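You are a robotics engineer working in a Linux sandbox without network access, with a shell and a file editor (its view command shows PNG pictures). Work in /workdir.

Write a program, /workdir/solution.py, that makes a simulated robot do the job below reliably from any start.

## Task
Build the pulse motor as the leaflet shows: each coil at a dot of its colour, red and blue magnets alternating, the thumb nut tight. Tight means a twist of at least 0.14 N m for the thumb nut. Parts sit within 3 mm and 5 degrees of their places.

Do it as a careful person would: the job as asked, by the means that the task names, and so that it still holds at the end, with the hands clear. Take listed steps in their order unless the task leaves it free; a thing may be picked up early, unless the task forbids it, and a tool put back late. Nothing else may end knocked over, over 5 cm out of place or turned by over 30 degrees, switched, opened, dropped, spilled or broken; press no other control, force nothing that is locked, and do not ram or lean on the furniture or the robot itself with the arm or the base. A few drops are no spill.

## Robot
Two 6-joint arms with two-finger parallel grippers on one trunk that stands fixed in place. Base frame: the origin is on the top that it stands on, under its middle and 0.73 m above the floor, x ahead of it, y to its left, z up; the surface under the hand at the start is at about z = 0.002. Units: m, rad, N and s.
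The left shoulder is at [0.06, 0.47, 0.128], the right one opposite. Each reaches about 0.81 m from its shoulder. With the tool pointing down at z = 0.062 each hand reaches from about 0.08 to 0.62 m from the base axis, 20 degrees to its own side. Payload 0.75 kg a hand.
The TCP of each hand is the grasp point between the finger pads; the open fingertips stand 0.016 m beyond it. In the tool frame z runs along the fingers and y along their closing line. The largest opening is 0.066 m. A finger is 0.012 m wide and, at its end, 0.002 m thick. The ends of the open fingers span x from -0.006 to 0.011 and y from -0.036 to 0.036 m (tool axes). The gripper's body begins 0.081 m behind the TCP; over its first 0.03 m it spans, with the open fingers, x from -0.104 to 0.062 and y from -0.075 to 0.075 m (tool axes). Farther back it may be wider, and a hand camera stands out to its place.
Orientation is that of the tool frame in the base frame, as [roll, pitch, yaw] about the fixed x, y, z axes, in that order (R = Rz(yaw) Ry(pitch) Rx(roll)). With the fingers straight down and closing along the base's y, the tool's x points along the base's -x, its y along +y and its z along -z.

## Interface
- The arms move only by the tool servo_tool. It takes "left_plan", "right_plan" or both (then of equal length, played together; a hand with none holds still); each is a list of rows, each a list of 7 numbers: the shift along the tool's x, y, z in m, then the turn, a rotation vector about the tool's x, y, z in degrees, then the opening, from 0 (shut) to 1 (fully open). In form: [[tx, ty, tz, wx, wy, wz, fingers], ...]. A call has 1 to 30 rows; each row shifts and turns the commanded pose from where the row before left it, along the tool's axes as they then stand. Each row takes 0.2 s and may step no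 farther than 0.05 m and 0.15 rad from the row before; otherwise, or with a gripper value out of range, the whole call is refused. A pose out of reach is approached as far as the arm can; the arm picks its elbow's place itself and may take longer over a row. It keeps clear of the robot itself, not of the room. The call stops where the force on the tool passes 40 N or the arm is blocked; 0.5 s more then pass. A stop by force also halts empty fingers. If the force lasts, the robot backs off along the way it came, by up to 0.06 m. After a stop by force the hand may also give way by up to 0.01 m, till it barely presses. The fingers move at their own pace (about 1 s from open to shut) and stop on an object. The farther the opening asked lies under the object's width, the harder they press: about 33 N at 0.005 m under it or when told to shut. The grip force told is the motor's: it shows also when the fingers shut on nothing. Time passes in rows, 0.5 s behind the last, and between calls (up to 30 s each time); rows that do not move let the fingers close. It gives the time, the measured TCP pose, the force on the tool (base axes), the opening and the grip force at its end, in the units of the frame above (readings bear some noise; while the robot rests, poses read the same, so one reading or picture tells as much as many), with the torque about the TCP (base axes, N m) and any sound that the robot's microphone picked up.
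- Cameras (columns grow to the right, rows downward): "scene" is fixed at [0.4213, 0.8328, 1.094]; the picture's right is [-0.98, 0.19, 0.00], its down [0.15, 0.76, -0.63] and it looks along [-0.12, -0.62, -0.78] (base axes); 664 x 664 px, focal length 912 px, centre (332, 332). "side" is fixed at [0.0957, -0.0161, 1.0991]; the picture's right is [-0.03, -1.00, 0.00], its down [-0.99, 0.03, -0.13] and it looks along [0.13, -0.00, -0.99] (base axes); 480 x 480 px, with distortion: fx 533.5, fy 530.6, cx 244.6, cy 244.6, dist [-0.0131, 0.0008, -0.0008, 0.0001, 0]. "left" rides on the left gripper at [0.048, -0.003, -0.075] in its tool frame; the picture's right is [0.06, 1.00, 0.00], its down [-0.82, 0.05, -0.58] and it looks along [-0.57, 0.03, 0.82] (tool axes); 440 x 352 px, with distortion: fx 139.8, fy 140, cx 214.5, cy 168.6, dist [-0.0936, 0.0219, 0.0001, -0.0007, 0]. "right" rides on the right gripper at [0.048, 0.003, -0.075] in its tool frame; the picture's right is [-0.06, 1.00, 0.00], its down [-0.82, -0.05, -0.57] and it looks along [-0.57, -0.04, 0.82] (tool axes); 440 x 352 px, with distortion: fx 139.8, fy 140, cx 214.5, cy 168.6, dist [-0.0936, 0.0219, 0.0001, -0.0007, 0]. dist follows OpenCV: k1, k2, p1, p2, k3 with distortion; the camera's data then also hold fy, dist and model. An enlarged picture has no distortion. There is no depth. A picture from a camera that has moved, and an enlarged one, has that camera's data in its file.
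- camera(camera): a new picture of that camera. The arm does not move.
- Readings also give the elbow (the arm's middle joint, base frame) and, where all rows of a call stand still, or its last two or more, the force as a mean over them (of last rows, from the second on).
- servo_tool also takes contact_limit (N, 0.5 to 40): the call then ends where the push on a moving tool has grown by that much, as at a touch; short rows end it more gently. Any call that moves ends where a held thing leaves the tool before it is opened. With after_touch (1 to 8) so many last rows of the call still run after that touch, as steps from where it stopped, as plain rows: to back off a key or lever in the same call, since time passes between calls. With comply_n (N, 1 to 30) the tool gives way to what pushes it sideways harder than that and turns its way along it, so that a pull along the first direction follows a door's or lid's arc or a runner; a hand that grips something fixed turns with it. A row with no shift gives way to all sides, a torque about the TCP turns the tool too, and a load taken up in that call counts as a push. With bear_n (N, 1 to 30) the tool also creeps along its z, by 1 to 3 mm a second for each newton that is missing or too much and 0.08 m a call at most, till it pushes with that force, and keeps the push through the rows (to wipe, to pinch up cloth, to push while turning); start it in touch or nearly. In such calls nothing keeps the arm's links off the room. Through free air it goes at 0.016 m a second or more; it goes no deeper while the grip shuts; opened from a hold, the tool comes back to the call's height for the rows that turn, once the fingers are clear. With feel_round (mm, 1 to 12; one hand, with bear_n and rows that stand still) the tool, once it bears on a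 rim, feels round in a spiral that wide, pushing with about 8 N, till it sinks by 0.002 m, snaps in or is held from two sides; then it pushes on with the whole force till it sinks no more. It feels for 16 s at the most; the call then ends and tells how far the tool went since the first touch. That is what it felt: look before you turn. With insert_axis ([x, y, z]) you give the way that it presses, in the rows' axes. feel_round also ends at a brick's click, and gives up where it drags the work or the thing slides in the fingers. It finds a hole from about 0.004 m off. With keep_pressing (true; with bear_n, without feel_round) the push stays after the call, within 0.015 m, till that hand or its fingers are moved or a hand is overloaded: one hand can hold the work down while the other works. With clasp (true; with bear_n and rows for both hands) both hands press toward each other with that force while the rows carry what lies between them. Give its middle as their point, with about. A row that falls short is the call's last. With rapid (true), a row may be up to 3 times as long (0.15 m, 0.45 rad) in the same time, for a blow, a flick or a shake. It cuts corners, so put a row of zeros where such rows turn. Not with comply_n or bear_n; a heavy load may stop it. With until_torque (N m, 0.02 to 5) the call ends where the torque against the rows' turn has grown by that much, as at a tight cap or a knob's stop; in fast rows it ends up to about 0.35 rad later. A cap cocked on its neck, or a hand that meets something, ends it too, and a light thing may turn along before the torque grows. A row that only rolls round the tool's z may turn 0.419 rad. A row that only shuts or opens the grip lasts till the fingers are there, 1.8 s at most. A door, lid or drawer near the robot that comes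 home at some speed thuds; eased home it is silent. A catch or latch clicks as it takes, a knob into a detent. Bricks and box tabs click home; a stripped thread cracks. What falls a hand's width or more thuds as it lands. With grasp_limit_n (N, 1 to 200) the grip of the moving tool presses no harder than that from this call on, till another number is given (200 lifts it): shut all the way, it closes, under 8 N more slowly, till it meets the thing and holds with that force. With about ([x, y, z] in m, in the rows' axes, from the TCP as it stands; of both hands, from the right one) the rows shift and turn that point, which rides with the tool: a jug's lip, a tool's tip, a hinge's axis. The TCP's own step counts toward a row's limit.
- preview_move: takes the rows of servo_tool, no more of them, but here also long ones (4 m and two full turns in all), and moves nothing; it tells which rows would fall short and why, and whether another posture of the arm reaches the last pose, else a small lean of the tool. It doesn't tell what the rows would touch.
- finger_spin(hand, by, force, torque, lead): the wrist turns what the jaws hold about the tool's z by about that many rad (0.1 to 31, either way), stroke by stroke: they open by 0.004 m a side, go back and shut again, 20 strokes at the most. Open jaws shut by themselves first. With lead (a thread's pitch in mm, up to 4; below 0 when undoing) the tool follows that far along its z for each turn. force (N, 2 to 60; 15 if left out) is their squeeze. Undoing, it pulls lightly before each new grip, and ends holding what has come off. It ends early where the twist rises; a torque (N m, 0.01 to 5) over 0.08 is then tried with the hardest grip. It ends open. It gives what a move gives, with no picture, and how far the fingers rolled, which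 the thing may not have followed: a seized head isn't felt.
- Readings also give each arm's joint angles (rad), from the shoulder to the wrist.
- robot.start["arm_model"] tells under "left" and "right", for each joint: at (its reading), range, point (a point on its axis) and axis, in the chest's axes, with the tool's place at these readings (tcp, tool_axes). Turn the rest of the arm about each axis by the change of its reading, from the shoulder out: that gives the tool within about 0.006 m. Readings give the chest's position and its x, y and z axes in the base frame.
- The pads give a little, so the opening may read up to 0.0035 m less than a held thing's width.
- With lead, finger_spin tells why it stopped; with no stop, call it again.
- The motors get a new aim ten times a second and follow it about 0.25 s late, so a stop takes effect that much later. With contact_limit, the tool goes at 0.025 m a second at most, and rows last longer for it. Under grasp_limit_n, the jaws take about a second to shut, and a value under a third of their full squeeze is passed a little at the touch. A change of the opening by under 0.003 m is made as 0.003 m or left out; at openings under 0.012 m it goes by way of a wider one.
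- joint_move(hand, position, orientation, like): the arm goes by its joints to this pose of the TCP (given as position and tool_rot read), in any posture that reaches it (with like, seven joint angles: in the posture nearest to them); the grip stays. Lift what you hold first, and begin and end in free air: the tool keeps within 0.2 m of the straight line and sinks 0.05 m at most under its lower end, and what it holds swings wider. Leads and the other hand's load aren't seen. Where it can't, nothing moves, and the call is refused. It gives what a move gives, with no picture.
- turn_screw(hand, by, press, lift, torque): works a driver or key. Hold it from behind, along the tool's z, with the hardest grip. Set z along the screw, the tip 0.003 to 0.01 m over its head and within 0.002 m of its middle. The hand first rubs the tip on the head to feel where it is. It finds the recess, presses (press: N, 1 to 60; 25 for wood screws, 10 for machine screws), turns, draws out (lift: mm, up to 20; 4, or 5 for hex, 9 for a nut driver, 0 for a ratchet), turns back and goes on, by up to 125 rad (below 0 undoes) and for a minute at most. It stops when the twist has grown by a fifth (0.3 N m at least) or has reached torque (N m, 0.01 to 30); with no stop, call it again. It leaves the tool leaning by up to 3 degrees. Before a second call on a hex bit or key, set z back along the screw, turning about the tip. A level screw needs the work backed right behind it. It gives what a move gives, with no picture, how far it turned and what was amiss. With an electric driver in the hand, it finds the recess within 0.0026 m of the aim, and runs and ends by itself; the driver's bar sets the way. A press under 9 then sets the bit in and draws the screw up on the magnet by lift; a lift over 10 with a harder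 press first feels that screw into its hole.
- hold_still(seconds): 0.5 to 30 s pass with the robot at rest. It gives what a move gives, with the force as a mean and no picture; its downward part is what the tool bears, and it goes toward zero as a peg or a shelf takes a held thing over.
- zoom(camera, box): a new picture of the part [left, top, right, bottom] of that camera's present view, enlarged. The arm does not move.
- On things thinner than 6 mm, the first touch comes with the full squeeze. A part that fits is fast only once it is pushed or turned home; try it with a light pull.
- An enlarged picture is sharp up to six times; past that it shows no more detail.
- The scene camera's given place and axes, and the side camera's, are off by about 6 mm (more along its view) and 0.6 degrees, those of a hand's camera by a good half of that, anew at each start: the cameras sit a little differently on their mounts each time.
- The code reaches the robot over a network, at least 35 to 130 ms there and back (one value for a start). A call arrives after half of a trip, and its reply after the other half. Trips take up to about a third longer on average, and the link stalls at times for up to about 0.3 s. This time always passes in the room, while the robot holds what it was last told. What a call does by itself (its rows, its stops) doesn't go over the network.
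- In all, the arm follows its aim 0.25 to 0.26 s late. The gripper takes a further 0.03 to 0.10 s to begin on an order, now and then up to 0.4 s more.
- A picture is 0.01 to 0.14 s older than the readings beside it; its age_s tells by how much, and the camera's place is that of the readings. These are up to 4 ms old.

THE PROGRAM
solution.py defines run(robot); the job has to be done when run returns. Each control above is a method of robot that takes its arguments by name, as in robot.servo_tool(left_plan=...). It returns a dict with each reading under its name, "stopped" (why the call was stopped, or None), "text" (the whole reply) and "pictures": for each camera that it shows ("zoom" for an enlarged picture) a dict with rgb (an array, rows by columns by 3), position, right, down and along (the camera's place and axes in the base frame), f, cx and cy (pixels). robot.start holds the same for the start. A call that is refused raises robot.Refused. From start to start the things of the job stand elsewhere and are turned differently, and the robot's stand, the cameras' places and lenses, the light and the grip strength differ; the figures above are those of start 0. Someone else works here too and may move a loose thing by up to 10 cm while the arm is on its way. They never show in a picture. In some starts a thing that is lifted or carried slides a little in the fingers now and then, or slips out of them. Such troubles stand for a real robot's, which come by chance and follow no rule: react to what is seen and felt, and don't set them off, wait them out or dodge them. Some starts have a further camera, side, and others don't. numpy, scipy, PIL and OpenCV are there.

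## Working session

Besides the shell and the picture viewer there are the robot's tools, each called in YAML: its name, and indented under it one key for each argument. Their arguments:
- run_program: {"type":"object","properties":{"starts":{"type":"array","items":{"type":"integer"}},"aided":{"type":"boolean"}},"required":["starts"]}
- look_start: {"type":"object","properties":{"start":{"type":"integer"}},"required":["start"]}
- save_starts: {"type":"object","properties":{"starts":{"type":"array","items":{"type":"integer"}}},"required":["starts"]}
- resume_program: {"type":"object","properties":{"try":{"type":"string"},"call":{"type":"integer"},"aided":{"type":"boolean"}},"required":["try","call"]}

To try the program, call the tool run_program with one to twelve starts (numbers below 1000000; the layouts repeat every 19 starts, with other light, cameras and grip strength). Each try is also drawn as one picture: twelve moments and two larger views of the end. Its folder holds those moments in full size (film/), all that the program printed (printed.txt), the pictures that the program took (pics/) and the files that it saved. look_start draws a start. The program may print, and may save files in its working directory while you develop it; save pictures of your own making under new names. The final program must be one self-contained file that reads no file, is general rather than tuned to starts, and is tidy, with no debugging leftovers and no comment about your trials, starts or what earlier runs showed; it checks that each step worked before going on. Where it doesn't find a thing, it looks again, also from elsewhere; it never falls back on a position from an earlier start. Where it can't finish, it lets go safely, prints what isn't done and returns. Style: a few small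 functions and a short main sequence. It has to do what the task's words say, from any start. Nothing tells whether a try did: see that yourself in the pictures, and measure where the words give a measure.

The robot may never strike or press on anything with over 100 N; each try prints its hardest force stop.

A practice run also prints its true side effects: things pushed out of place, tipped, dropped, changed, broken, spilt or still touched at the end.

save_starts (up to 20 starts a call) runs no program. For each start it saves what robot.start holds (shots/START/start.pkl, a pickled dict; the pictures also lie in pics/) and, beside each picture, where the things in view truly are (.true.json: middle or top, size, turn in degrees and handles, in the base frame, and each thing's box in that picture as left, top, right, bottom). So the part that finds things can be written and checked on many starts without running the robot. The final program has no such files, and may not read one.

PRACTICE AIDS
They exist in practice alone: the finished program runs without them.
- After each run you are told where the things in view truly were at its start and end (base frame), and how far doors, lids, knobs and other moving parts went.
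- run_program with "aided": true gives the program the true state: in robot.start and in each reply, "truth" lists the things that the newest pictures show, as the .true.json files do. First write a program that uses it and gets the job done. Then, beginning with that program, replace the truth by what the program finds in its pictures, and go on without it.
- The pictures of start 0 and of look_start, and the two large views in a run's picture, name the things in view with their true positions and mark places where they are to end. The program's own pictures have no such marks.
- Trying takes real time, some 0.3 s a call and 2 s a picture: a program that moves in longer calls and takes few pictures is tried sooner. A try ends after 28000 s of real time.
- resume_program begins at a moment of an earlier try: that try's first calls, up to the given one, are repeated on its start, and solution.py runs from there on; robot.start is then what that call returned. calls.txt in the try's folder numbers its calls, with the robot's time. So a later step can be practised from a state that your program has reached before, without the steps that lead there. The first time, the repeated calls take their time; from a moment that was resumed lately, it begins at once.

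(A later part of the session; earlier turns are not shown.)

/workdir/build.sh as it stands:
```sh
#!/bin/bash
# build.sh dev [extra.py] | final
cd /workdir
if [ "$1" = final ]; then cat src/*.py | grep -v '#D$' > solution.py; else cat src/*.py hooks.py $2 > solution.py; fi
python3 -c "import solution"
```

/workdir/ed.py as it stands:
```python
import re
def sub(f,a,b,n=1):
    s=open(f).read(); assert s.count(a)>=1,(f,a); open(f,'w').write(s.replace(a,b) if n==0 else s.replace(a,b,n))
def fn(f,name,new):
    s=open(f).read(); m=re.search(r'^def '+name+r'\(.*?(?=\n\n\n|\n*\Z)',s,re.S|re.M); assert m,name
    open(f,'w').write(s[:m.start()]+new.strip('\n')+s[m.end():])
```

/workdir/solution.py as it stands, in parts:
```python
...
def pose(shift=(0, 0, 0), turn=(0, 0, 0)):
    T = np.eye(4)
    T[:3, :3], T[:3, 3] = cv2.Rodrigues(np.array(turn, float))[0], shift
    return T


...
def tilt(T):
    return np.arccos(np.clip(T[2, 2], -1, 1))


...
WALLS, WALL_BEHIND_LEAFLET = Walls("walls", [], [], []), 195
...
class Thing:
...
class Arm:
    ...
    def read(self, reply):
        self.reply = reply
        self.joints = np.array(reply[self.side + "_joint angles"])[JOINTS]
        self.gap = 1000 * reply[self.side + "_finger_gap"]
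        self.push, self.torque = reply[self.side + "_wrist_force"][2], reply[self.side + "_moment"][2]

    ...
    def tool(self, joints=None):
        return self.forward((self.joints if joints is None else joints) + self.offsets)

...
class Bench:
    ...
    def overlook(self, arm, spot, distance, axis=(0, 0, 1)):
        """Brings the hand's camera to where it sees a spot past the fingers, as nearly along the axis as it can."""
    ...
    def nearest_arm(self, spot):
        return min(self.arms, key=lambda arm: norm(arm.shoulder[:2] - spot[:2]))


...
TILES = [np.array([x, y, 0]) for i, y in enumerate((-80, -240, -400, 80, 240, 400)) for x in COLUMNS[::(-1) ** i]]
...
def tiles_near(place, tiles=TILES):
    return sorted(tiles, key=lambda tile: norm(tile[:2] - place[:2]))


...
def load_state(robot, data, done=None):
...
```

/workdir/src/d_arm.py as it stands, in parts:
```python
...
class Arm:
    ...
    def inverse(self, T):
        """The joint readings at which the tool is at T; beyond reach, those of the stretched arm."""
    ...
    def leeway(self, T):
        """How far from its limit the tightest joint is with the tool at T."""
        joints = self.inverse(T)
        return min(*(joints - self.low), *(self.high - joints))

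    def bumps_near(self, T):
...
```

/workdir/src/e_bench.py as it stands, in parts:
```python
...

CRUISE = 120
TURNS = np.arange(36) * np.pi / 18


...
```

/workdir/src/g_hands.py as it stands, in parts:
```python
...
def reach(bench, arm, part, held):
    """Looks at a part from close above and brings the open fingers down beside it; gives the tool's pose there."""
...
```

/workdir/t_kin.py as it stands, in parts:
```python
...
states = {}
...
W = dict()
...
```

```bash
cd /workdir && cat > /tmp/e6.py <<'EOF'
import sys,re; sys.path.insert(0,'/workdir')
from ed import *
D='src/d_arm.py'
sub(D,'''        """How far from its limit the tightest joint is with the tool at T."""
        joints = self.inverse(T)
        return min(*(joints - self.low), *(self.high - joints))
''','''        """How far from its limit the tightest joint is with the tool at T; less still beyond the arm's reach."""
        joints, (upper, fore, last) = self.inverse(T), self.lengths
        beyond = norm(T[:3, 3] - last * T[:3, 2] - self.shoulder) - 0.987 * (upper + fore)
        return min(*(joints - self.low), *(self.high - joints)) - max(0, beyond) / 100
''')
EOF
python3 /tmp/e6.py && ./build.sh dev; export OMP_NUM_THREADS=1 OPENBLAS_NUM_THREADS=1; (timeout 570 python3 t_kin.py 0 15 > /tmp/k1 & timeout 570 python3 t_kin.py 15 30 > /tmp/k2; wait); cat /tmp/k1 /tmp/k2
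```

```text
0 0 spacer [277.0, 92.0] ok worst 0.1 table near collar miss 0 yellow coil travel right lw 0.11 lean 0.00 cost 2.8 white coil False 0.2 relays 1 lean 0.2 32s
1 1 base [340.0, 4.0] ok worst 0.5 rotor near collar miss 0 yellow coil reach left lw 0.71 lean 0.00 cost 2.8 white coil False 0.2 relays 0 lean 0.2 29s
2 2 blue magnet [221.0, -237.0] ok worst 0.4 base near white coil miss 0 yellow coil reach right lw 0.48 lean 0.00 cost 4.0 white coil False 0.6 relays 1 lean 0.6 31s
3 3 base [395.0, 42.0] ok worst 0.5 rotor near collar miss 0 yellow coil travel left lw 0.11 lean 0.00 cost 3.6 red magnet False 0.6 relays 0 lean 0.6 29s
4 4 thumb nut [322.0, 257.0] ok worst 0.5 rotor near collar miss 0 yellow coil travel left lw 0.11 lean 0.00 cost 3.6 white coil False 0.6 relays 1 lean 0.6 30s
5 5 base [383.0, -79.0] ok worst 0.4 base near white coil miss 0 yellow coil travel left lw 0.11 lean 0.00 cost 4.1 white coil False 0.6 relays 1 lean 0.6 31s
6 6 green coil [183.0, 158.0] ok worst 0.5 rotor near collar miss 0 yellow coil travel right lw 0.11 lean 0.00 cost 4.1 collar False 0.4 relays 1 lean 0.4 30s
7 7 base [247.0, -20.0] ok worst 0.5 rotor near collar miss 0 yellow coil reach left lw 0.55 lean 0.00 cost 2.8 red magnet False 0.2 relays 0 lean 0.4 25s
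8 8 green coil [212.0, 268.0] ok worst 0.5 rotor near collar miss 0 yellow coil travel left lw 0.11 lean 0.00 cost 2.8 red magnet False 0.4 relays 0 lean 0.4 27s
9 9 base [272.0, -27.0] ok worst 0.5 rotor near collar miss 0 yellow coil travel left lw 0.11 lean 0.00 cost 2.7 white coil False 0.2 relays 0 lean 0.2 27s
10 10 yellow coil [424.0, 300.0] ok worst 0.5 rotor near collar miss 0 yellow coil reach left lw 0.60 lean 0.20 cost 2.7 white coil False 0.2 relays 0 lean 0.2 27s
11 11 base [287.0, -153.0] ok worst 0.2 table near collar miss 0 yellow coil travel left lw 0.11 lean 0.00 cost 4.2 collar False 0.6 relays 1 lean 0.6 30s
12 12 yellow coil [376.0, 212.0] ok worst 0.5 rotor near collar miss 0 yellow coil reach left lw 0.61 lean 0.00 cost 2.7 white coil False 0.2 relays 0 lean 0.2 26s
13 13 base [282.0, -74.0] ok worst 0.1 table near collar miss 0 yellow coil travel left lw 0.11 lean 0.00 cost 3.6 green coil False 0.6 relays 1 lean 0.6 30s
14 14 white coil [399.0, 21.0] ok worst 0.5 rotor near collar miss 0 yellow coil reach right lw 0.09 lean 0.00 cost 3.0 red magnet False 0.4 relays 1 lean 0.4 31s
15 15 base [235.0, -26.0] ok worst 0.5 rotor near collar miss 0 yellow coil reach right lw 0.40 lean 0.00 cost 2.7 white coil False 0.2 relays 0 lean 0.2 26s
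16 16 yellow coil [183.0, 201.0] ok worst 0.5 rotor near collar miss 0 yellow coil travel right lw 0.11 lean 0.00 cost 3.7 white coil False 0.2 relays 1 lean 0.4 32s
17 17 base [414.0, -44.0] ok worst 0.5 rotor near collar miss 0 yellow coil travel left lw 0.11 lean 0.00 cost 3.4 white coil False 0.6 relays 1 lean 0.6 33s
18 18 green coil [221.0, 110.0] ok worst 0.5 rotor near collar miss 0 yellow coil travel right lw 0.10 lean 0.00 cost 2.8 white coil False 0.2 relays 0 lean 0.2 28s
19 0 base [343.0, 50.0] ok worst 0.1 table near collar miss 0 yellow coil reach left lw 0.51 lean 0.00 cost 2.7 white coil False 0.2 relays 0 lean 0.4 27s
20 1 collar [103.0, 309.0] ok worst 0.5 rotor near collar miss 0 yellow coil travel right lw 0.11 lean 0.00 cost 4.0 yellow coil False 0.6 relays 1 lean 0.6 31s
21 2 base [275.0, -149.0] ok worst 0.5 rotor near collar miss 0 yellow coil travel right lw 0.11 lean 0.00 cost 4.1 collar False 0.6 relays 1 lean 0.6 30s
22 3 red magnet [243.0, -331.0] ok worst 0.5 rotor near collar miss 0 yellow coil travel left lw 0.11 lean 0.00 cost 2.7 white coil False 0.2 relays 0 lean 0.2 25s
23 4 base [283.0, -20.0] ok worst 0.5 rotor near collar miss 0 yellow coil travel left lw 0.11 lean 0.00 cost 2.7 white coil False 0.2 relays 0 lean 0.2 25s
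24 5 green coil [103.0, 120.0] ok worst 0.5 rotor near collar miss 0 yellow coil reach left lw 0.56 lean 0.20 cost 2.7 white coil False 0.2 relays 0 lean 0.2 27s
25 6 base [321.0, -84.0] ok worst 0.5 rotor near collar miss 0 yellow coil travel right lw 0.11 lean 0.00 cost 3.3 collar False 0.4 relays 1 lean 0.4 30s
26 7 green coil [212.0, 254.0] ok worst 0.5 rotor near collar miss 0 yellow coil reach left lw 0.55 lean 0.00 cost 2.8 red magnet False 0.4 relays 0 lean 0.4 26s
27 8 base [359.0, -61.0] ok worst 0.5 rotor near collar miss 0 yellow coil travel right lw 0.11 lean 0.00 cost 3.6 white coil False 0.6 relays 1 lean 0.6 30s
28 9 white coil [409.0, 158.0] ok worst 0.5 rotor near collar miss 0 yellow coil reach left lw 0.56 lean 0.00 cost 2.7 white coil False 0.2 relays 0 lean 0.4 27s
29 10 base [315.0, -44.0] ok worst 0.5 rotor near collar miss 0 yellow coil travel right lw 0.11 lean 0.00 cost 3.5 white coil False 0.2 relays 1 lean 0.4 30s
```

```bash
cd /workdir && cat > t_kin2.py <<'EOF'
import sys; sys.argv = ['', 0, 0]
exec(open('t_kin.py').read())
import copy
for k in sorted(states)[::2]:
    b = load_state(None, states[k]); true = copy.copy(b); out = []
    b.leaflets, b.loose, b.motor, b.walls = [], [], [], Thing(WALLS, pose((665, -590, 0)))
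    W.update(b=true, things=list(true.loose), held=None, worst=(99,), phase='', step='', miss=(0,), plans=[])
    for tile in tiles_near(np.mean(TILES, axis=0)):
        arm = b.nearest_arm(tile); W['step'] = str(tile); b.overlook(arm, tile, 280)
        if tilt(arm.tool()) < 3.1: out.append((tile[:2].tolist(), round(np.pi - tilt(arm.tool()), 2)))
    P(k, true.leaflets[0].pose[0, 3].round(), *W['worst'], 'miss', W['miss'][0], out)
EOF
python3 t_kin2.py; cp solution.py /tmp/sol_k.py; mkdir -p /tmp/kin && cp solution.py t_kin.py /tmp/kin/ && ln -sfn /workdir/runs /tmp/kin/runs && cd /tmp/kin && export OMP_NUM_THREADS=1 OPENBLAS_NUM_THREADS=1 && (nohup nice -n 19 python3 t_kin.py 30 130 > /tmp/k3 2>&1 &) 
```

```text
0 522.0 12.8 leaflet travel [550 400   0] miss 2 [([550, -80], np.float64(0.5)), ([550, 80], np.float64(0.5)), ([240, -400], np.float64(0.5)), ([240, 400], np.float64(0.5)), ([80, -400], np.float64(0.5)), ([80, 400], np.float64(0.5))]
2 524.0 20.7 leaflet travel [550 400   0] miss 3 [([550, -80], np.float64(0.5)), ([550, 80], np.float64(0.5)), ([240, -400], np.float64(0.5)), ([240, 400], np.float64(0.5)), ([80, -400], np.float64(0.5)), ([80, 400], np.float64(0.5))]
4 484.0 -23.1 leaflet travel [550 400   0] miss 4 [([550, -80], np.float64(0.5)), ([550, 80], np.float64(0.5)), ([240, -400], np.float64(0.5)), ([240, 400], np.float64(0.5)), ([80, -400], np.float64(0.5)), ([80, 400], np.float64(0.5))]
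6 487.0 -18.9 leaflet travel [550 400   0] miss 4 [([550, -80], np.float64(0.5)), ([550, 80], np.float64(0.5)), ([240, -400], np.float64(0.5)), ([240, 400], np.float64(0.5)), ([80, -400], np.float64(0.5)), ([80, 400], np.float64(0.5))]
8 531.0 26.7 leaflet travel [550 400   0] miss 4 [([550, -80], np.float64(0.5)), ([550, 80], np.float64(0.5)), ([240, -400], np.float64(0.5)), ([240, 400], np.float64(0.5)), ([80, -400], np.float64(0.5)), ([80, 400], np.float64(0.5))]
10 523.0 25.4 leaflet travel [550 400   0] miss 3 [([550, -80], np.float64(0.5)), ([550, 80], np.float64(0.5)), ([240, -400], np.float64(0.5)), ([240, 400], np.float64(0.5)), ([80, -400], np.float64(0.5)), ([80, 400], np.float64(0.5))]
12 527.0 26.3 leaflet travel [550 400   0] miss 5 [([550, -80], np.float64(0.5)), ([550, 80], np.float64(0.5)), ([240, -400], np.float64(0.5)), ([240, 400], np.float64(0.5)), ([80, -400], np.float64(0.5)), ([80, 400], np.float64(0.5))]
14 475.0 -24.8 leaflet travel [550 400   0] miss 1 [([550, -80], np.float64(0.5)), ([550, 80], np.float64(0.5)), ([240, -400], np.float64(0.5)), ([240, 400], np.float64(0.5)), ([80, -400], np.float64(0.5)), ([80, 400], np.float64(0.5))]
16 533.0 15.8 leaflet travel [550 400   0] miss 5 [([550, -80], np.float64(0.5)), ([550, 80], np.float64(0.5)), ([240, -400], np.float64(0.5)), ([240, 400], np.float64(0.5)), ([80, -400], np.float64(0.5)), ([80, 400], np.float64(0.5))]
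18 513.0 19.5 leaflet travel [550 400   0] miss 5 [([550, -80], np.float64(0.5)), ([550, 80], np.float64(0.5)), ([240, -400], np.float64(0.5)), ([240, 400], np.float64(0.5)), ([80, -400], np.float64(0.5)), ([80, 400], np.float64(0.5))]
```

```bash
cd /workdir && sed -i 's/Thing(WALLS, pose((665, -590, 0)))/Thing(WALLS, pose((575, -590, 0)))/' src/e_bench.py t_kin2.py && ./build.sh dev && sed -i "s/, 'miss', W\['miss'\]\[0\], out)/, 'miss', W['miss'][0], len(out))/" t_kin2.py && python3 t_kin2.py; sed -n 15,24p src/e_bench.py
```

```text
0 522.0 33.6 robot travel [ 80 -80   0] miss 2 10
2 524.0 33.6 robot travel [ 80 -80   0] miss 3 10
4 484.0 33.6 robot travel [ 80 -80   0] miss 4 10
6 487.0 33.6 robot travel [ 80 -80   0] miss 4 10
8 531.0 33.6 robot travel [ 80 -80   0] miss 4 10
10 523.0 33.6 robot travel [ 80 -80   0] miss 3 10
12 527.0 33.6 robot travel [ 80 -80   0] miss 5 10
14 475.0 30.2 leaflet travel [550  80   0] miss 1 10
16 533.0 33.6 robot travel [ 80 -80   0] miss 5 10
18 513.0 33.6 robot travel [ 80 -80   0] miss 5 10
    def __init__(self, robot):
        self.arms = [Arm(robot, side) for side in ("left", "right")]
        self.out = list(self.arms)
        self.stands, self.walls = Thing(STANDS, pose()), Thing(WALLS, pose((575, -590, 0)))
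        self.leaflets, self.loose, self.motor = [], [], []
        self.to_do, self.done = list(SEATS), []
        self.asides = cycle([(0, 0, 0), (35, 20, 0), (-35, 20, 0), (0, -40, 0)])

    def seat_pose(self, seat):
        return level(self.motor[-1].pose @ pose(seat.place))
```

```bash
cd /workdir && python3 - <<'EOF'
from ed import *
E='src/e_bench.py'
sub(E,'pose((575, -590, 0))','pose(NEAR_CORNER)')
sub(E,'''CRUISE = 120
''','''CRUISE = 120
NEAR_CORNER = (575, -590, 0)  # the hands keep this side of it till the leaflet shows how deep the bench is
''')
EOF
./build.sh dev; rm -rf keep/src031; cp -r src keep/src031
```

```text
(no output)
```

run_program:
  starts: [68,74,76,77,78,79,80,81,82,83,84,85]

```text
start 68: the program ran to its end; ended at 891 s after 528 calls; force stops 0; side effects: none; picture: runs/031_start68/film.png
truly, at the start (base frame, m): stator base middle [0.321, -0.126, 0.047], turned -3.0 degrees; yellow stator coil middle [0.182, 0.056, 0.013], turned -64.0 degrees; green stator coil middle [0.252, 0.183, 0.013], turned 61.0 degrees; white stator coil middle [0.388, 0.035, 0.013], turned -88.0 degrees; yellow stator coil middle [0.433, 0.114, 0.013], turned 92.0 degrees; green stator coil middle [0.116, 0.024, 0.011], turned 97.0 degrees; white stator coil middle [0.249, 0.101, 0.013], turned 19.0 degrees; brass spacer middle [0.399, 0.181, 0.015], turned 4.0 degrees; magnet rotor middle [0.279, -0.408, 0.016], turned 148.0 degrees; red magnet plug middle [0.115, -0.243, 0.012], turned -49.0 degrees; blue magnet plug middle [0.223, -0.242, 0.014], turned 89.0 degrees; red magnet plug middle [0.125, -0.068, 0.012], turned 109.0 degrees; blue magnet plug middle [0.075, -0.176, 0.012], turned -66.0 degrees; thrust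 collar middle [0.203, 0.284, 0.007], turned 123.0 degrees; thumb nut middle [0.346, 0.205, 0.011], turned 75.0 degrees; leaflet middle [0.579, -0.059, 0.133], turned -90.0 degrees
truly, at the end (base frame, m): stator base middle [0.321, -0.125, 0.047], turned -3.0 degrees; yellow stator coil middle [0.369, -0.121, 0.029], turned -106.0 degrees; green stator coil middle [0.295, -0.158, 0.029], turned 43.0 degrees; white stator coil middle [0.343, -0.16, 0.029], turned -61.0 degrees; yellow stator coil middle [0.274, -0.115, 0.029], turned 58.0 degrees; green stator coil middle [0.347, -0.078, 0.029], turned 135.0 degrees; white stator coil middle [0.3, -0.075, 0.029], turned -84.0 degrees; brass spacer middle [0.322, -0.118, 0.031], turned 0.0 degrees; magnet rotor middle [0.321, -0.118, 0.058], turned -172.0 degrees; red magnet plug middle [0.328, -0.166, 0.059], turned -60.0 degrees; blue magnet plug middle [0.273, -0.125, 0.059], turned 98.0 degrees; red magnet plug middle [0.314, -0.071, 0.059], turned 76.0 degrees; blue magnet plug middle [0.369, -0.111, 0.059], turned -30.0 degrees; thrust collar middle [0.321, -0.118, 0.077], turned -97.0 degrees; thumb nut middle [0.322, -0.118, 0.091], turned -161.0 degrees; fuse cartridge middle [0.37, 0.398, 0.018], turned -90.0 degrees
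The motor is built.
calls 528 pics 156 sim t 891.2 real 2075 in calls 1370

start 74: the program ran to its end; ended at 1310 s after 658 calls; force stops 0; side effects: none; picture: runs/031_start74/film.png
truly, at the start (base frame, m): stator base middle [0.34, -0.056, 0.047], turned 0.0 degrees; yellow stator coil middle [0.174, 0.058, 0.011], turned -140.0 degrees; green stator coil middle [0.319, 0.216, 0.013], turned 147.0 degrees; white stator coil middle [0.298, 0.078, 0.013], turned 47.0 degrees; yellow stator coil middle [0.37, 0.124, 0.013], turned 40.0 degrees; green stator coil middle [0.3, 0.149, 0.013], turned 176.0 degrees; white stator coil middle [0.205, 0.174, 0.013], turned 166.0 degrees; brass spacer middle [0.418, 0.067, 0.015], turned -72.0 degrees; magnet rotor middle [0.359, -0.245, 0.016], turned 152.0 degrees; red magnet plug middle [0.123, -0.034, 0.012], turned 146.0 degrees; blue magnet plug middle [0.23, -0.076, 0.014], turned -34.0 degrees; red magnet plug middle [0.174, -0.052, 0.012], turned -87.0 degrees; blue magnet plug middle [0.153, -0.229, 0.012], turned 132.0 degrees; thrust collar middle [0.373, 0.19, 0.007], turned 134.0 degrees; thumb nut middle [0.346, 0.329, 0.01], turned 80.0 degrees; leaflet middle [0.625, -0.031, 0.133], turned -90.0 degrees
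truly, at the end (base frame, m): stator base middle [0.437, -0.052, 0.047], turned 3.0 degrees; yellow stator coil middle [0.484, -0.042, 0.029], turned 42.0 degrees; green stator coil middle [0.415, -0.088, 0.029], turned 131.0 degrees; white stator coil middle [0.463, -0.085, 0.029], turned 110.0 degrees; yellow stator coil middle [0.388, -0.048, 0.029], turned 83.0 degrees; green stator coil middle [0.458, -0.002, 0.029], turned 149.0 degrees; white stator coil middle [0.41, -0.004, 0.029], turned -160.0 degrees; brass spacer middle [0.437, -0.045, 0.031], turned -77.0 degrees; magnet rotor middle [0.436, -0.045, 0.058], turned 134.0 degrees; red magnet plug middle [0.402, -0.078, 0.059], turned 18.0 degrees; blue magnet plug middle [0.403, -0.01, 0.059], turned -42.0 degrees; red magnet plug middle [0.47, -0.011, 0.059], turned -102.0 degrees; blue magnet plug middle [0.469, -0.079, 0.059], turned -173.0 degrees; thrust collar middle [0.436, -0.045, 0.077], turned 108.0 degrees; thumb nut middle [0.177, -0.004, 0.009], turned 39.0 degrees; voltmeter middle [0.303, 0.448, 0.014], turned -86.0 degrees
Mishap: the views of the base do not agree.
Mishap: the thumb nut has not stayed where it was put.
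Mishap: the thumb nut has not stayed where it was put.
Mishap: the thumb nut has not stayed where it was put.
Mishap: the thumb nut has not stayed where it was put.
Mishap: the thumb nut has not stayed where it was put.
Mishap: the thumb nut has not stayed where it was put.
Mishap: the thumb nut has not stayed where it was put.
Mishap: the thumb nut has not stayed where it was put.
Not done: thumb nut.
calls 658 pics 213 sim t 1309.7 real 2590 in calls 1684

start 76: the program ran to its end; ended at 925 s after 536 calls; force stops 0; side effects: none; picture: runs/031_start76/film.png
truly, at the start (base frame, m): stator base middle [0.347, -0.007, 0.047], turned -91.0 degrees; yellow stator coil middle [0.215, 0.14, 0.013], turned -104.0 degrees; green stator coil middle [0.42, 0.232, 0.013], turned -43.0 degrees; white stator coil middle [0.411, 0.169, 0.013], turned 103.0 degrees; yellow stator coil middle [0.482, 0.143, 0.013], turned -179.0 degrees; green stator coil middle [0.149, 0.142, 0.011], turned 130.0 degrees; white stator coil middle [0.299, 0.173, 0.013], turned 121.0 degrees; brass spacer middle [0.19, 0.086, 0.013], turned -140.0 degrees; magnet rotor middle [0.392, -0.325, 0.016], turned -177.0 degrees; red magnet plug middle [0.163, -0.167, 0.012], turned -126.0 degrees; blue magnet plug middle [0.437, -0.118, 0.014], turned -173.0 degrees; red magnet plug middle [0.224, -0.082, 0.014], turned -14.0 degrees; blue magnet plug middle [0.165, -0.306, 0.012], turned -143.0 degrees; thrust collar middle [0.194, 0.322, 0.005], turned 96.0 degrees; thumb nut middle [0.386, 0.296, 0.011], turned -42.0 degrees; leaflet middle [0.62, 0.007, 0.133], turned -90.0 degrees
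truly, at the end (base frame, m): stator base middle [0.341, -0.001, 0.047], turned -98.0 degrees; yellow stator coil middle [0.342, -0.049, 0.029], turned 38.0 degrees; green stator coil middle [0.31, 0.028, 0.029], turned 169.0 degrees; white stator coil middle [0.392, 0.017, 0.029], turned -175.0 degrees; yellow stator coil middle [0.354, 0.046, 0.029], turned -107.0 degrees; green stator coil middle [0.386, -0.031, 0.029], turned -158.0 degrees; white stator coil middle [0.304, -0.02, 0.029], turned 152.0 degrees; brass spacer middle [0.348, -0.002, 0.031], turned -168.0 degrees; magnet rotor middle [0.348, -0.001, 0.058], turned 122.0 degrees; red magnet plug middle [0.322, 0.04, 0.059], turned 156.0 degrees; blue magnet plug middle [0.388, 0.025, 0.059], turned -172.0 degrees; red magnet plug middle [0.373, -0.042, 0.059], turned -33.0 degrees; blue magnet plug middle [0.307, -0.027, 0.059], turned -150.0 degrees; thrust collar middle [0.348, -0.001, 0.077], turned -162.0 degrees; thumb nut middle [0.348, -0.002, 0.091], turned 61.0 degrees; bleed resistor middle [0.363, 0.448, 0.013], turned -95.0 degrees
The motor is built.
calls 536 pics 159 sim t 924.7 real 2112 in calls 1441

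start 77: the program ran to its end; ended at 934 s after 549 calls; force stops 0; side effects: none; picture: runs/031_start77/film.png
truly, at the start (base frame, m): stator base middle [0.372, -0.061, 0.047], turned 178.0 degrees; yellow stator coil middle [0.214, 0.046, 0.013], turned 81.0 degrees; green stator coil middle [0.309, 0.25, 0.013], turned -124.0 degrees; white stator coil middle [0.411, 0.099, 0.013], turned -142.0 degrees; yellow stator coil middle [0.386, 0.224, 0.013], turned 117.0 degrees; green stator coil middle [0.245, 0.206, 0.013], turned 95.0 degrees; white stator coil middle [0.293, 0.114, 0.013], turned -103.0 degrees; brass spacer middle [0.132, 0.222, 0.013], turned -69.0 degrees; magnet rotor middle [0.251, -0.296, 0.016], turned 22.0 degrees; red magnet plug middle [0.116, -0.007, 0.012], turned 79.0 degrees; red magnet plug middle [0.242, -0.126, 0.014], turned -134.0 degrees; blue magnet plug middle [0.152, -0.088, 0.013], turned 26.0 degrees; thrust collar middle [0.17, 0.292, 0.007], turned 74.0 degrees; thumb nut middle [0.407, 0.316, 0.011], turned 148.0 degrees; leaflet middle [0.569, 0.01, 0.133], turned -90.0 degrees; terminal nut middle [0.35, 0.38, 0.011], turned -90.0 degrees
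truly, at the end (base frame, m): stator base middle [0.371, -0.06, 0.047], turned 176.0 degrees; yellow stator coil middle [0.323, -0.063, 0.029], turned 36.0 degrees; green stator coil middle [0.343, -0.107, 0.029], turned -18.0 degrees; white stator coil middle [0.35, -0.025, 0.029], turned -137.0 degrees; yellow stator coil middle [0.419, -0.072, 0.029], turned 24.0 degrees; green stator coil middle [0.398, -0.028, 0.029], turned 111.0 degrees; white stator coil middle [0.392, -0.111, 0.029], turned -36.0 degrees; brass spacer middle [0.371, -0.068, 0.031], turned -13.0 degrees; magnet rotor middle [0.371, -0.068, 0.058], turned 25.0 degrees; red magnet plug middle [0.327, -0.088, 0.059], turned 52.0 degrees; blue magnet plug middle [0.351, -0.024, 0.059], turned -91.0 degrees; red magnet plug middle [0.414, -0.048, 0.059], turned -149.0 degrees; blue magnet plug middle [0.391, -0.112, 0.059], turned -8.0 degrees; thrust collar middle [0.371, -0.068, 0.077], turned -20.0 degrees; thumb nut middle [0.371, -0.067, 0.091], turned -118.0 degrees; fuse cartridge middle [0.37, 0.448, 0.018], turned -90.0 degrees
Mishap: the collar is not where it was.
The motor is built.
calls 549 pics 164 sim t 934.2 real 2129 in calls 1459

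start 78: the program ran to its end; ended at 863 s after 539 calls; force stops 0; side effects: none; picture: runs/031_start78/film.png
truly, at the start (base frame, m): stator base middle [0.336, -0.076, 0.047], turned -84.0 degrees; yellow stator coil middle [0.137, -0.038, 0.011], turned -48.0 degrees; green stator coil middle [0.35, 0.162, 0.013], turned -172.0 degrees; white stator coil middle [0.476, 0.093, 0.013], turned -53.0 degrees; yellow stator coil middle [0.489, 0.173, 0.013], turned -180.0 degrees; green stator coil middle [0.205, 0.127, 0.013], turned -24.0 degrees; white stator coil middle [0.36, 0.082, 0.013], turned -50.0 degrees; brass spacer middle [0.27, 0.07, 0.015], turned 75.0 degrees; magnet rotor middle [0.342, -0.287, 0.016], turned -79.0 degrees; red magnet plug middle [0.465, -0.048, 0.014], turned -165.0 degrees; blue magnet plug middle [0.15, -0.282, 0.012], turned 170.0 degrees; red magnet plug middle [0.187, 0.025, 0.012], turned -135.0 degrees; blue magnet plug middle [0.157, -0.106, 0.012], turned 90.0 degrees; thrust collar middle [0.226, 0.195, 0.007], turned -61.0 degrees; thumb nut middle [0.383, 0.221, 0.011], turned 33.0 degrees; terminal nut middle [0.335, 0.33, 0.011], turned -90.0 degrees
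truly, at the end (base frame, m): stator base middle [0.336, -0.075, 0.047], turned -83.0 degrees; yellow stator coil middle [0.349, -0.121, 0.029], turned -71.0 degrees; green stator coil middle [0.299, -0.055, 0.029], turned -135.0 degrees; white stator coil middle [0.305, -0.103, 0.029], turned -87.0 degrees; yellow stator coil middle [0.336, -0.026, 0.029], turned 98.0 degrees; green stator coil middle [0.387, -0.092, 0.029], turned 50.0 degrees; white stator coil middle [0.381, -0.045, 0.029], turned 84.0 degrees; brass spacer middle [0.343, -0.073, 0.031], turned 73.0 degrees; magnet rotor middle [0.343, -0.074, 0.058], turned -61.0 degrees; red magnet plug middle [0.301, -0.097, 0.059], turned -166.0 degrees; blue magnet plug middle [0.366, -0.116, 0.059], turned 159.0 degrees; red magnet plug middle [0.385, -0.051, 0.059], turned -152.0 degrees; blue magnet plug middle [0.32, -0.032, 0.059], turned 69.0 degrees; thrust collar middle [0.344, -0.074, 0.077], turned -69.0 degrees; thumb nut middle [0.343, -0.074, 0.091], turned 146.0 degrees; bleed resistor middle [0.363, 0.398, 0.013], turned -95.0 degrees
The motor is built.
calls 539 pics 161 sim t 863.2 real 2060 in calls 1408

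start 79: the program ran to its end; ended at 839 s after 531 calls; force stops 0; side effects: none; picture: runs/031_start79/film.png
truly, at the start (base frame, m): stator base middle [0.326, 0.006, 0.047], turned -90.0 degrees; yellow stator coil middle [0.116, 0.044, 0.011], turned 58.0 degrees; green stator coil middle [0.255, 0.217, 0.013], turned -24.0 degrees; white stator coil middle [0.438, 0.154, 0.013], turned -6.0 degrees; yellow stator coil middle [0.387, 0.235, 0.013], turned -11.0 degrees; green stator coil middle [0.083, 0.234, 0.011], turned 102.0 degrees; white stator coil middle [0.195, 0.11, 0.012], turned 125.0 degrees; brass spacer middle [0.53, 0.275, 0.013], turned 167.0 degrees; magnet rotor middle [0.415, -0.234, 0.016], turned 24.0 degrees; red magnet plug middle [0.186, -0.255, 0.012], turned 20.0 degrees; blue magnet plug middle [0.29, -0.232, 0.014], turned 34.0 degrees; red magnet plug middle [0.473, -0.056, 0.014], turned 3.0 degrees; blue magnet plug middle [0.285, -0.102, 0.014], turned 25.0 degrees; thrust collar middle [0.349, 0.15, 0.007], turned -135.0 degrees; thumb nut middle [0.432, 0.308, 0.011], turned 172.0 degrees; leaflet middle [0.624, -0.06, 0.133], turned -92.0 degrees
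truly, at the end (base frame, m): stator base middle [0.325, 0.002, 0.047], turned -88.0 degrees; yellow stator coil middle [0.334, -0.045, 0.029], turned -50.0 degrees; green stator coil middle [0.374, -0.02, 0.029], turned 18.0 degrees; white stator coil middle [0.372, 0.027, 0.029], turned 35.0 degrees; yellow stator coil middle [0.33, 0.05, 0.029], turned -139.0 degrees; green stator coil middle [0.29, 0.024, 0.029], turned 13.0 degrees; white stator coil middle [0.292, -0.024, 0.029], turned 177.0 degrees; brass spacer middle [0.332, 0.002, 0.031], turned 129.0 degrees; magnet rotor middle [0.332, 0.002, 0.058], turned -95.0 degrees; red magnet plug middle [0.327, -0.046, 0.059], turned 35.0 degrees; blue magnet plug middle [0.284, 0.006, 0.059], turned 57.0 degrees; red magnet plug middle [0.336, 0.05, 0.059], turned 24.0 degrees; blue magnet plug middle [0.379, -0.002, 0.059], turned 22.0 degrees; thrust collar middle [0.332, 0.002, 0.077], turned 129.0 degrees; thumb nut middle [0.332, 0.002, 0.091], turned 32.0 degrees; voltmeter middle [0.303, 0.448, 0.014], turned -86.0 degrees
The motor is built.
calls 531 pics 157 sim t 839.3 real 2024 in calls 1370

start 80: the program ran to its end; ended at 939 s after 554 calls; force stops 0; side effects: none; picture: runs/031_start80/film.png
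truly, at the start (base frame, m): stator base middle [0.341, -0.055, 0.047], turned -99.0 degrees; yellow stator coil middle [0.148, 0.088, 0.012], turned -73.0 degrees; green stator coil middle [0.275, 0.212, 0.013], turned -48.0 degrees; white stator coil middle [0.43, 0.095, 0.013], turned 1.0 degrees; yellow stator coil middle [0.417, 0.18, 0.013], turned 33.0 degrees; green stator coil middle [0.137, 0.163, 0.011], turned -90.0 degrees; white stator coil middle [0.374, 0.108, 0.013], turned 159.0 degrees; brass spacer middle [0.252, 0.282, 0.014], turned 70.0 degrees; magnet rotor middle [0.307, -0.279, 0.016], turned -111.0 degrees; red magnet plug middle [0.063, -0.139, 0.012], turned -11.0 degrees; blue magnet plug middle [0.423, -0.247, 0.014], turned -160.0 degrees; red magnet plug middle [0.163, 0.017, 0.014], turned -110.0 degrees; blue magnet plug middle [0.175, -0.153, 0.014], turned 161.0 degrees; thrust collar middle [0.085, 0.265, 0.005], turned -154.0 degrees; thumb nut middle [0.419, 0.264, 0.011], turned 91.0 degrees; leaflet middle [0.582, -0.054, 0.133], turned -89.0 degrees
truly, at the end (base frame, m): stator base middle [0.341, -0.055, 0.047], turned -100.0 degrees; yellow stator coil middle [0.34, -0.103, 0.029], turned -92.0 degrees; green stator coil middle [0.385, -0.087, 0.029], turned -56.0 degrees; white stator coil middle [0.393, -0.04, 0.029], turned -89.0 degrees; yellow stator coil middle [0.356, -0.009, 0.029], turned 52.0 degrees; green stator coil middle [0.311, -0.026, 0.029], turned -28.0 degrees; white stator coil middle [0.304, -0.073, 0.029], turned 119.0 degrees; brass spacer middle [0.348, -0.056, 0.031], turned 119.0 degrees; magnet rotor middle [0.348, -0.056, 0.058], turned -90.0 degrees; red magnet plug middle [0.348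, -0.104, 0.059], turned -11.0 degrees; blue magnet plug middle [0.299, -0.057, 0.059], turned -132.0 degrees; red magnet plug middle [0.347, -0.008, 0.059], turned -83.0 degrees; blue magnet plug middle [0.396, -0.057, 0.059], turned 150.0 degrees; thrust collar middle [0.348, -0.056, 0.077], turned 68.0 degrees; thumb nut middle [0.348, -0.056, 0.091], turned -161.0 degrees; fuse cartridge middle [0.37, 0.398, 0.018], turned -90.0 degrees
Mishap: the green coil is not where it was.
The motor is built.
calls 554 pics 169 sim t 939.2 real 2139 in calls 1446

start 81: the program ran to its end; ended at 888 s after 516 calls; force stops 0; side effects: none; picture: runs/031_start81/film.png
truly, at the start (base frame, m): stator base middle [0.347, 0.01, 0.047], turned -90.0 degrees; yellow stator coil middle [0.201, 0.196, 0.013], turned 76.0 degrees; green stator coil middle [0.339, 0.199, 0.013], turned -44.0 degrees; white stator coil middle [0.415, 0.148, 0.013], turned 8.0 degrees; yellow stator coil middle [0.4, 0.26, 0.013], turned 84.0 degrees; green stator coil middle [0.189, 0.123, 0.011], turned -98.0 degrees; white stator coil middle [0.276, 0.141, 0.013], turned -123.0 degrees; brass spacer middle [0.119, 0.264, 0.013], turned 154.0 degrees; magnet rotor middle [0.365, -0.237, 0.016], turned -78.0 degrees; red magnet plug middle [0.217, 0.027, 0.014], turned -101.0 degrees; blue magnet plug middle [0.223, -0.069, 0.014], turned 18.0 degrees; red magnet plug middle [0.253, -0.248, 0.014], turned -159.0 degrees; blue magnet plug middle [0.328, -0.37, 0.014], turned 134.0 degrees; thrust collar middle [0.359, 0.138, 0.007], turned -120.0 degrees; thumb nut middle [0.465, 0.259, 0.011], turned 61.0 degrees; terminal nut middle [0.335, 0.38, 0.011], turned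 -90.0 degrees
truly, at the end (base frame, m): stator base middle [0.348, 0.009, 0.047], turned -90.0 degrees; yellow stator coil middle [0.355, -0.038, 0.029], turned 75.0 degrees; green stator coil middle [0.313, 0.033, 0.029], turned -175.0 degrees; white stator coil middle [0.314, -0.015, 0.029], turned 25.0 degrees; yellow stator coil middle [0.355, 0.057, 0.029], turned -47.0 degrees; green stator coil middle [0.396, -0.014, 0.029], turned -177.0 degrees; white stator coil middle [0.396, 0.034, 0.029], turned -63.0 degrees; brass spacer middle [0.355, 0.009, 0.031], turned 172.0 degrees; magnet rotor middle [0.355, 0.01, 0.058], turned -114.0 degrees; red magnet plug middle [0.399, -0.009, 0.059], turned -135.0 degrees; blue magnet plug middle [0.374, 0.054, 0.059], turned 124.0 degrees; red magnet plug middle [0.311, 0.029, 0.059], turned -152.0 degrees; blue magnet plug middle [0.336, -0.034, 0.059], turned 60.0 degrees; thrust collar middle [0.355, 0.01, 0.077], turned 16.0 degrees; thumb nut middle [0.355, 0.009, 0.091], turned 49.0 degrees; bleed resistor middle [0.363, 0.448, 0.013], turned -95.0 degrees
The motor is built.
calls 516 pics 151 sim t 887.9 real 2055 in calls 1392

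start 82: the program ran to its end; ended at 853 s after 532 calls; force stops 0; side effects: none; picture: runs/031_start82/film.png
truly, at the start (base frame, m): stator base middle [0.281, -0.053, 0.047], turned -92.0 degrees; yellow stator coil middle [0.11, -0.032, 0.011], turned 53.0 degrees; green stator coil middle [0.223, 0.097, 0.013], turned -5.0 degrees; white stator coil middle [0.41, 0.073, 0.013], turned -10.0 degrees; yellow stator coil middle [0.435, 0.157, 0.013], turned -85.0 degrees; green stator coil middle [0.299, 0.192, 0.013], turned -117.0 degrees; white stator coil middle [0.296, 0.102, 0.013], turned -146.0 degrees; brass spacer middle [0.503, 0.296, 0.013], turned -130.0 degrees; magnet rotor middle [0.094, -0.167, 0.015], turned -92.0 degrees; red magnet plug middle [0.436, 0.005, 0.014], turned 67.0 degrees; blue magnet plug middle [0.252, -0.298, 0.014], turned 132.0 degrees; red magnet plug middle [0.142, 0.088, 0.012], turned 126.0 degrees; blue magnet plug middle [0.429, -0.1, 0.014], turned -96.0 degrees; thrust collar middle [0.4, 0.219, 0.007], turned -150.0 degrees; thumb nut middle [0.453, 0.283, 0.011], turned -10.0 degrees; terminal nut middle [0.35, 0.33, 0.011], turned -90.0 degrees
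truly, at the end (base frame, m): stator base middle [0.281, -0.053, 0.047], turned -92.0 degrees; yellow stator coil middle [0.288, -0.101, 0.029], turned 21.0 degrees; green stator coil middle [0.33, -0.078, 0.029], turned 53.0 degrees; white stator coil middle [0.33, -0.03, 0.029], turned 88.0 degrees; yellow stator coil middle [0.29, -0.005, 0.029], turned 123.0 degrees; green stator coil middle [0.248, -0.028, 0.029], turned -78.0 degrees; white stator coil middle [0.247, -0.075, 0.029], turned -178.0 degrees; brass spacer middle [0.289, -0.053, 0.031], turned -152.0 degrees; magnet rotor middle [0.289, -0.053, 0.058], turned -123.0 degrees; red magnet plug middle [0.248, -0.027, 0.059], turned 165.0 degrees; blue magnet plug middle [0.263, -0.094, 0.059], turned 149.0 degrees; red magnet plug middle [0.329, -0.079, 0.059], turned 102.0 degrees; blue magnet plug middle [0.314, -0.013, 0.059], turned -77.0 degrees; thrust collar middle [0.288, -0.053, 0.077], turned -144.0 degrees; thumb nut middle [0.289, -0.053, 0.091], turned 93.0 degrees; fuse cartridge middle [0.37, 0.398, 0.018], turned -90.0 degrees
The motor is built.
calls 532 pics 159 sim t 853.1 real 1986 in calls 1346

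start 83: the program ran to its end; ended at 891 s after 567 calls; force stops 0; side effects: none; picture: runs/031_start83/film.png
truly, at the start (base frame, m): stator base middle [0.316, -0.018, 0.047], turned -100.0 degrees; yellow stator coil middle [0.197, 0.114, 0.012], turned -107.0 degrees; green stator coil middle [0.34, 0.256, 0.013], turned -73.0 degrees; white stator coil middle [0.398, 0.184, 0.013], turned -73.0 degrees; yellow stator coil middle [0.474, 0.196, 0.013], turned 98.0 degrees; green stator coil middle [0.199, 0.192, 0.012], turned -122.0 degrees; white stator coil middle [0.275, 0.139, 0.013], turned -128.0 degrees; brass spacer middle [0.259, 0.287, 0.015], turned -80.0 degrees; magnet rotor middle [0.348, -0.309, 0.016], turned 102.0 degrees; red magnet plug middle [0.465, 0.0, 0.014], turned 172.0 degrees; blue magnet plug middle [0.284, -0.146, 0.014], turned 88.0 degrees; red magnet plug middle [0.131, -0.331, 0.012], turned 43.0 degrees; blue magnet plug middle [0.481, -0.189, 0.014], turned -82.0 degrees; thrust collar middle [0.452, 0.053, 0.007], turned -114.0 degrees; thumb nut middle [0.397, 0.253, 0.011], turned 96.0 degrees; leaflet middle [0.619, 0.01, 0.133], turned -90.0 degrees
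truly, at the end (base frame, m): stator base middle [0.314, -0.014, 0.047], turned -103.0 degrees; yellow stator coil middle [0.311, -0.063, 0.029], turned -102.0 degrees; green stator coil middle [0.287, 0.017, 0.029], turned 144.0 degrees; white stator coil middle [0.368, -0.002, 0.029], turned -33.0 degrees; yellow stator coil middle [0.333, 0.031, 0.029], turned 156.0 degrees; green stator coil middle [0.356, -0.049, 0.029], turned -45.0 degrees; white stator coil middle [0.276, -0.03, 0.029], turned -91.0 degrees; brass spacer middle [0.321, -0.016, 0.031], turned 12.0 degrees; magnet rotor middle [0.322, -0.015, 0.058], turned 79.0 degrees; red magnet plug middle [0.369, -0.025, 0.059], turned 160.0 degrees; blue magnet plug middle [0.331, 0.031, 0.059], turned 79.0 degrees; red magnet plug middle [0.275, -0.006, 0.059], turned -27.0 degrees; blue magnet plug middle [0.313, -0.062, 0.059], turned -59.0 degrees; thrust collar middle [0.321, -0.015, 0.077], turned -123.0 degrees; thumb nut middle [0.321, -0.016, 0.091], turned 78.0 degrees; bleed resistor middle [0.363, 0.448, 0.013], turned -95.0 degrees
Mishap: the spacer is not where it was.
Mishap: the white coil slid in the fingers.
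The motor is built.
calls 567 pics 169 sim t 890.8 real 2097 in calls 1405

start 84: the program ran to its end; ended at 851 s after 508 calls; force stops 0; side effects: none; picture: runs/031_start84/film.png
truly, at the start (base frame, m): stator base middle [0.347, 0.01, 0.047], turned -90.0 degrees; yellow stator coil middle [0.175, -0.033, 0.011], turned 106.0 degrees; green stator coil middle [0.341, 0.22, 0.013], turned -53.0 degrees; white stator coil middle [0.477, 0.054, 0.013], turned 137.0 degrees; yellow stator coil middle [0.427, 0.128, 0.013], turned 64.0 degrees; green stator coil middle [0.212, 0.201, 0.013], turned 146.0 degrees; white stator coil middle [0.213, 0.062, 0.013], turned -164.0 degrees; brass spacer middle [0.429, 0.184, 0.015], turned -131.0 degrees; magnet rotor middle [0.388, -0.213, 0.016], turned -89.0 degrees; red magnet plug middle [0.132, -0.318, 0.012], turned -150.0 degrees; blue magnet plug middle [0.467, -0.088, 0.014], turned 128.0 degrees; red magnet plug middle [0.171, -0.172, 0.012], turned 98.0 degrees; blue magnet plug middle [0.261, -0.121, 0.014], turned 143.0 degrees; thrust collar middle [0.362, 0.164, 0.007], turned 43.0 degrees; thumb nut middle [0.384, 0.298, 0.011], turned -107.0 degrees; leaflet middle [0.625, -0.01, 0.133], turned -91.0 degrees
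truly, at the end (base frame, m): stator base middle [0.348, 0.009, 0.047], turned -90.0 degrees; yellow stator coil middle [0.355, -0.039, 0.029], turned -44.0 degrees; green stator coil middle [0.396, -0.014, 0.029], turned -22.0 degrees; white stator coil middle [0.314, -0.015, 0.029], turned 166.0 degrees; yellow stator coil middle [0.354, 0.057, 0.029], turned -66.0 degrees; green stator coil middle [0.313, 0.032, 0.029], turned 37.0 degrees; white stator coil middle [0.396, 0.033, 0.029], turned -85.0 degrees; brass spacer middle [0.354, 0.009, 0.031], turned -141.0 degrees; magnet rotor middle [0.354, 0.009, 0.058], turned -121.0 degrees; red magnet plug middle [0.313, 0.034, 0.059], turned 110.0 degrees; blue magnet plug middle [0.33, -0.032, 0.059], turned 157.0 degrees; red magnet plug middle [0.395, -0.016, 0.059], turned -2.0 degrees; blue magnet plug middle [0.379, 0.05, 0.059], turned 123.0 degrees; thrust collar middle [0.355, 0.009, 0.077], turned 179.0 degrees; thumb nut middle [0.355, 0.009, 0.091], turned -117.0 degrees; voltmeter middle [0.303, 0.448, 0.014], turned -86.0 degrees
The motor is built.
calls 508 pics 153 sim t 851.3 real 2011 in calls 1349

start 85: the program ran to its end; ended at 877 s after 511 calls; force stops 0; side effects: none; picture: runs/031_start85/film.png
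truly, at the start (base frame, m): stator base middle [0.345, 0.022, 0.047], turned -86.0 degrees; yellow stator coil middle [0.151, 0.087, 0.013], turned 78.0 degrees; green stator coil middle [0.16, 0.291, 0.013], turned -27.0 degrees; white stator coil middle [0.351, 0.215, 0.013], turned 96.0 degrees; yellow stator coil middle [0.387, 0.277, 0.013], turned -91.0 degrees; green stator coil middle [0.151, 0.158, 0.013], turned 44.0 degrees; white stator coil middle [0.263, 0.204, 0.013], turned -6.0 degrees; brass spacer middle [0.212, 0.366, 0.015], turned -10.0 degrees; magnet rotor middle [0.409, -0.318, 0.016], turned 160.0 degrees; red magnet plug middle [0.178, -0.078, 0.014], turned -103.0 degrees; blue magnet plug middle [0.243, -0.132, 0.014], turned 60.0 degrees; red magnet plug middle [0.2, -0.206, 0.014], turned -36.0 degrees; blue magnet plug middle [0.352, -0.126, 0.014], turned -55.0 degrees; thrust collar middle [0.332, 0.139, 0.007], turned -84.0 degrees; thumb nut middle [0.22, 0.272, 0.011], turned 12.0 degrees; leaflet middle [0.581, 0.013, 0.133], turned -90.0 degrees
truly, at the end (base frame, m): stator base middle [0.345, 0.022, 0.047], turned -87.0 degrees; yellow stator coil middle [0.355, -0.025, 0.029], turned 3.0 degrees; green stator coil middle [0.309, 0.044, 0.029], turned -123.0 degrees; white stator coil middle [0.393, 0.049, 0.029], turned 130.0 degrees; yellow stator coil middle [0.349, 0.07, 0.029], turned 143.0 degrees; green stator coil middle [0.396, 0.001, 0.029], turned 117.0 degrees; white stator coil middle [0.312, -0.004, 0.029], turned 7.0 degrees; brass spacer middle [0.353, 0.022, 0.031], turned 33.0 degrees; magnet rotor middle [0.352, 0.023, 0.058], turned -153.0 degrees; red magnet plug middle [0.33, 0.065, 0.059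], turned -27.0 degrees; blue magnet plug middle [0.395, 0.044, 0.059], turned 66.0 degrees; red magnet plug middle [0.374, -0.02, 0.059], turned 30.0 degrees; blue magnet plug middle [0.309, 0.001, 0.059], turned 51.0 degrees; thrust collar middle [0.352, 0.022, 0.077], turned -38.0 degrees; thumb nut middle [0.352, 0.023, 0.091], turned 114.0 degrees; fuse cartridge middle [0.37, 0.448, 0.018], turned -90.0 degrees
The motor is built.
calls 511 pics 161 sim t 876.9 real 2094 in calls 1386
```

```bash
cd /workdir && awk '/^thumb nut cost/{f=1} f' runs/031_start74/log.txt | head -64 | cut -c1-170; wc -l /tmp/k3; awk '{for(i=1;i<=NF;i++){if($i=="worst")w=$(i+1); if($i=="miss")m=$(i+1); if($i=="cost")c=$(i+1)}; if(w<-0.5||m>10||c>6||$0!~/ ok /)print}' /tmp/k3
```

```text
thumb nut cost 11.3 left lean 40 [  1.     0.     0.   201.25   0.    14.5 ] call 419
   [pic 153 thumb nut q 0.88 c 0.78]
  seen [ -1.06   2.85  -0.68 -10.18  -1.4    0.07] [354.98 329.63   2.5 ]
  at [ 0.14 -0.07 -0.86]
   [pic 154 thumb nut q 0.89 c 0.77]
  load [-0.01 -0.27  2.57  0.33  0.97  0.24] 26.0
   [pic 155 thumb nut q 0.88 c 0.64]
  load [-0.18  0.09  0.19  0.98  1.4   0.44] 26.0
   sink [ 1.33  0.33 -0.04] [-6.3, 8.0, 4.1]
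   sink [ 0.83 -0.81 -0.15] [-4.4, 6.4, 5.6]
   sink [ 1.63 -0.55  0.64] [-2.5, 4.4, 7.0]
   sink [ 2.2  -0.5   0.17] [0.7, 2.7, 9.5]
   sink [ 2.02 -0.41  0.03] [0.7, 3.2, 11.2]
   [pic 156 thumb nut q 0.34 c 0.53]
Mishap: the thumb nut has not stayed where it was put.
   at call 437
STATE t438 438 805.8
   [pic 157 rotor q 0.87 c 0.96]
  host [ 1.07 -0.54  0.76  0.07 -0.32  1.14] [444.54 -42.49  43.15]
   [pic 159 thumb nut q 0.78 c 0.69]
  found thumb nut [195.36   1.58   8.76] q 0.78 tilt 0 low 0.0 room 140.4 True True
   [pic 160 thumb nut q 0.41 c 0.70]
   [pic 160 thumb nut q 0.75 c 0.98]
  ends foot 0.41 top 0.75 colour 32.0 of 32.0
  ends [195.86  -0.35   8.79] [0. 0. 1.]
thumb nut cost 11.3 left lean 40 [  1.     0.     0.   201.25   0.    14.5 ] call 448
   [pic 161 thumb nut q 0.74 c 0.92]
  seen [ 0.2   1.96 -1.16 -0.54 -0.42  0.04] [196.06   1.61  -1.13]
  at [ 0.56 -0.73 -0.27]
   [pic 162 thumb nut q 0.84 c 0.73]
  load [-1.11 -0.22  0.03 -0.7   0.07 -0.53] 26.0
   [pic 163 thumb nut q 0.87 c 0.36]
  load [ 0.01  0.01  0.    0.32 -1.07  0.24] 26.0
   sink [0.69 0.44 0.66] [-1.8, 6.1, 5.6]
   sink [0.73 0.18 1.38] [-2.3, 7.9, 7.2]
   sink [ 0.6  -0.11  0.75] [-3.2, 8.9, 8.8]
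   sink [1.07 0.05 0.76] [-2.7, 11.7, 11.3]
   [pic 164 thumb nut q 0.26 c 0.54]
Mishap: the thumb nut has not stayed where it was put.
   at call 465
STATE t466 466 867.5
   [pic 165 rotor q 0.87 c 0.96]
  host [-0.2   0.44 -0.74  0.05  0.1   0.07] [444.09 -42.32  42.41]
   [pic 167 thumb nut q 0.75 c 0.89]
  found thumb nut [194.51 -11.53   8.21] q 0.75 tilt 0 low -0.5 room 139.9 True True
   [pic 168 thumb nut q 0.55 c 0.00]
   [pic 168 thumb nut q 0.84 c 1.00]
  ends foot 0.55 top 0.84 colour 32.0 of 32.0
  ends [194.05 -12.98   8.59] [0. 0. 1.]
thumb nut cost 11.4 right lean 40 [  1.     0.     0.   201.25   0.    14.5 ] call 478
   [pic 169 thumb nut q 0.76 c 1.00]
  seen [1.16 0.73 0.74 0.64 0.26 0.14] [195.2  -12.25   0.58]
  at [-0.   -0.92  0.76]
   [pic 170 thumb nut q 0.82 c 0.93]
  load [ 0.96 -0.24 -1.53 -0.28  0.56  0.25] 26.0
   [pic 171 thumb nut q 0.85 c 0.81]
  load [-0.03  0.04  0.05 -0.06 -0.53  0.44] 26.0
   sink [-0.13  0.1  -0.85] [-4.5, -6.9, 4.1]
   sink [-0.16  0.58 -0.38] [-4.2, -7.5, 5.5]
   sink [-0.57  0.42 -0.23] [-5.5, -8.4, 8.7]
   sink [-0.28  0.83  0.16] [-5.1, -8.9, 10.4]
   [pic 172 thumb nut q 0.29 c 0.49]
Mishap: the thumb nut has not stayed where it was put.
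   at call 495
71 /tmp/k3
55 17 base [418.0, -28.0] LOOP worst 0.5 rotor near collar miss 15 thumb nut present right lw -0.08 lean 0.00 cost 11.9 thumb nut True 0.2 relays 17 lean 0.6 237s
```

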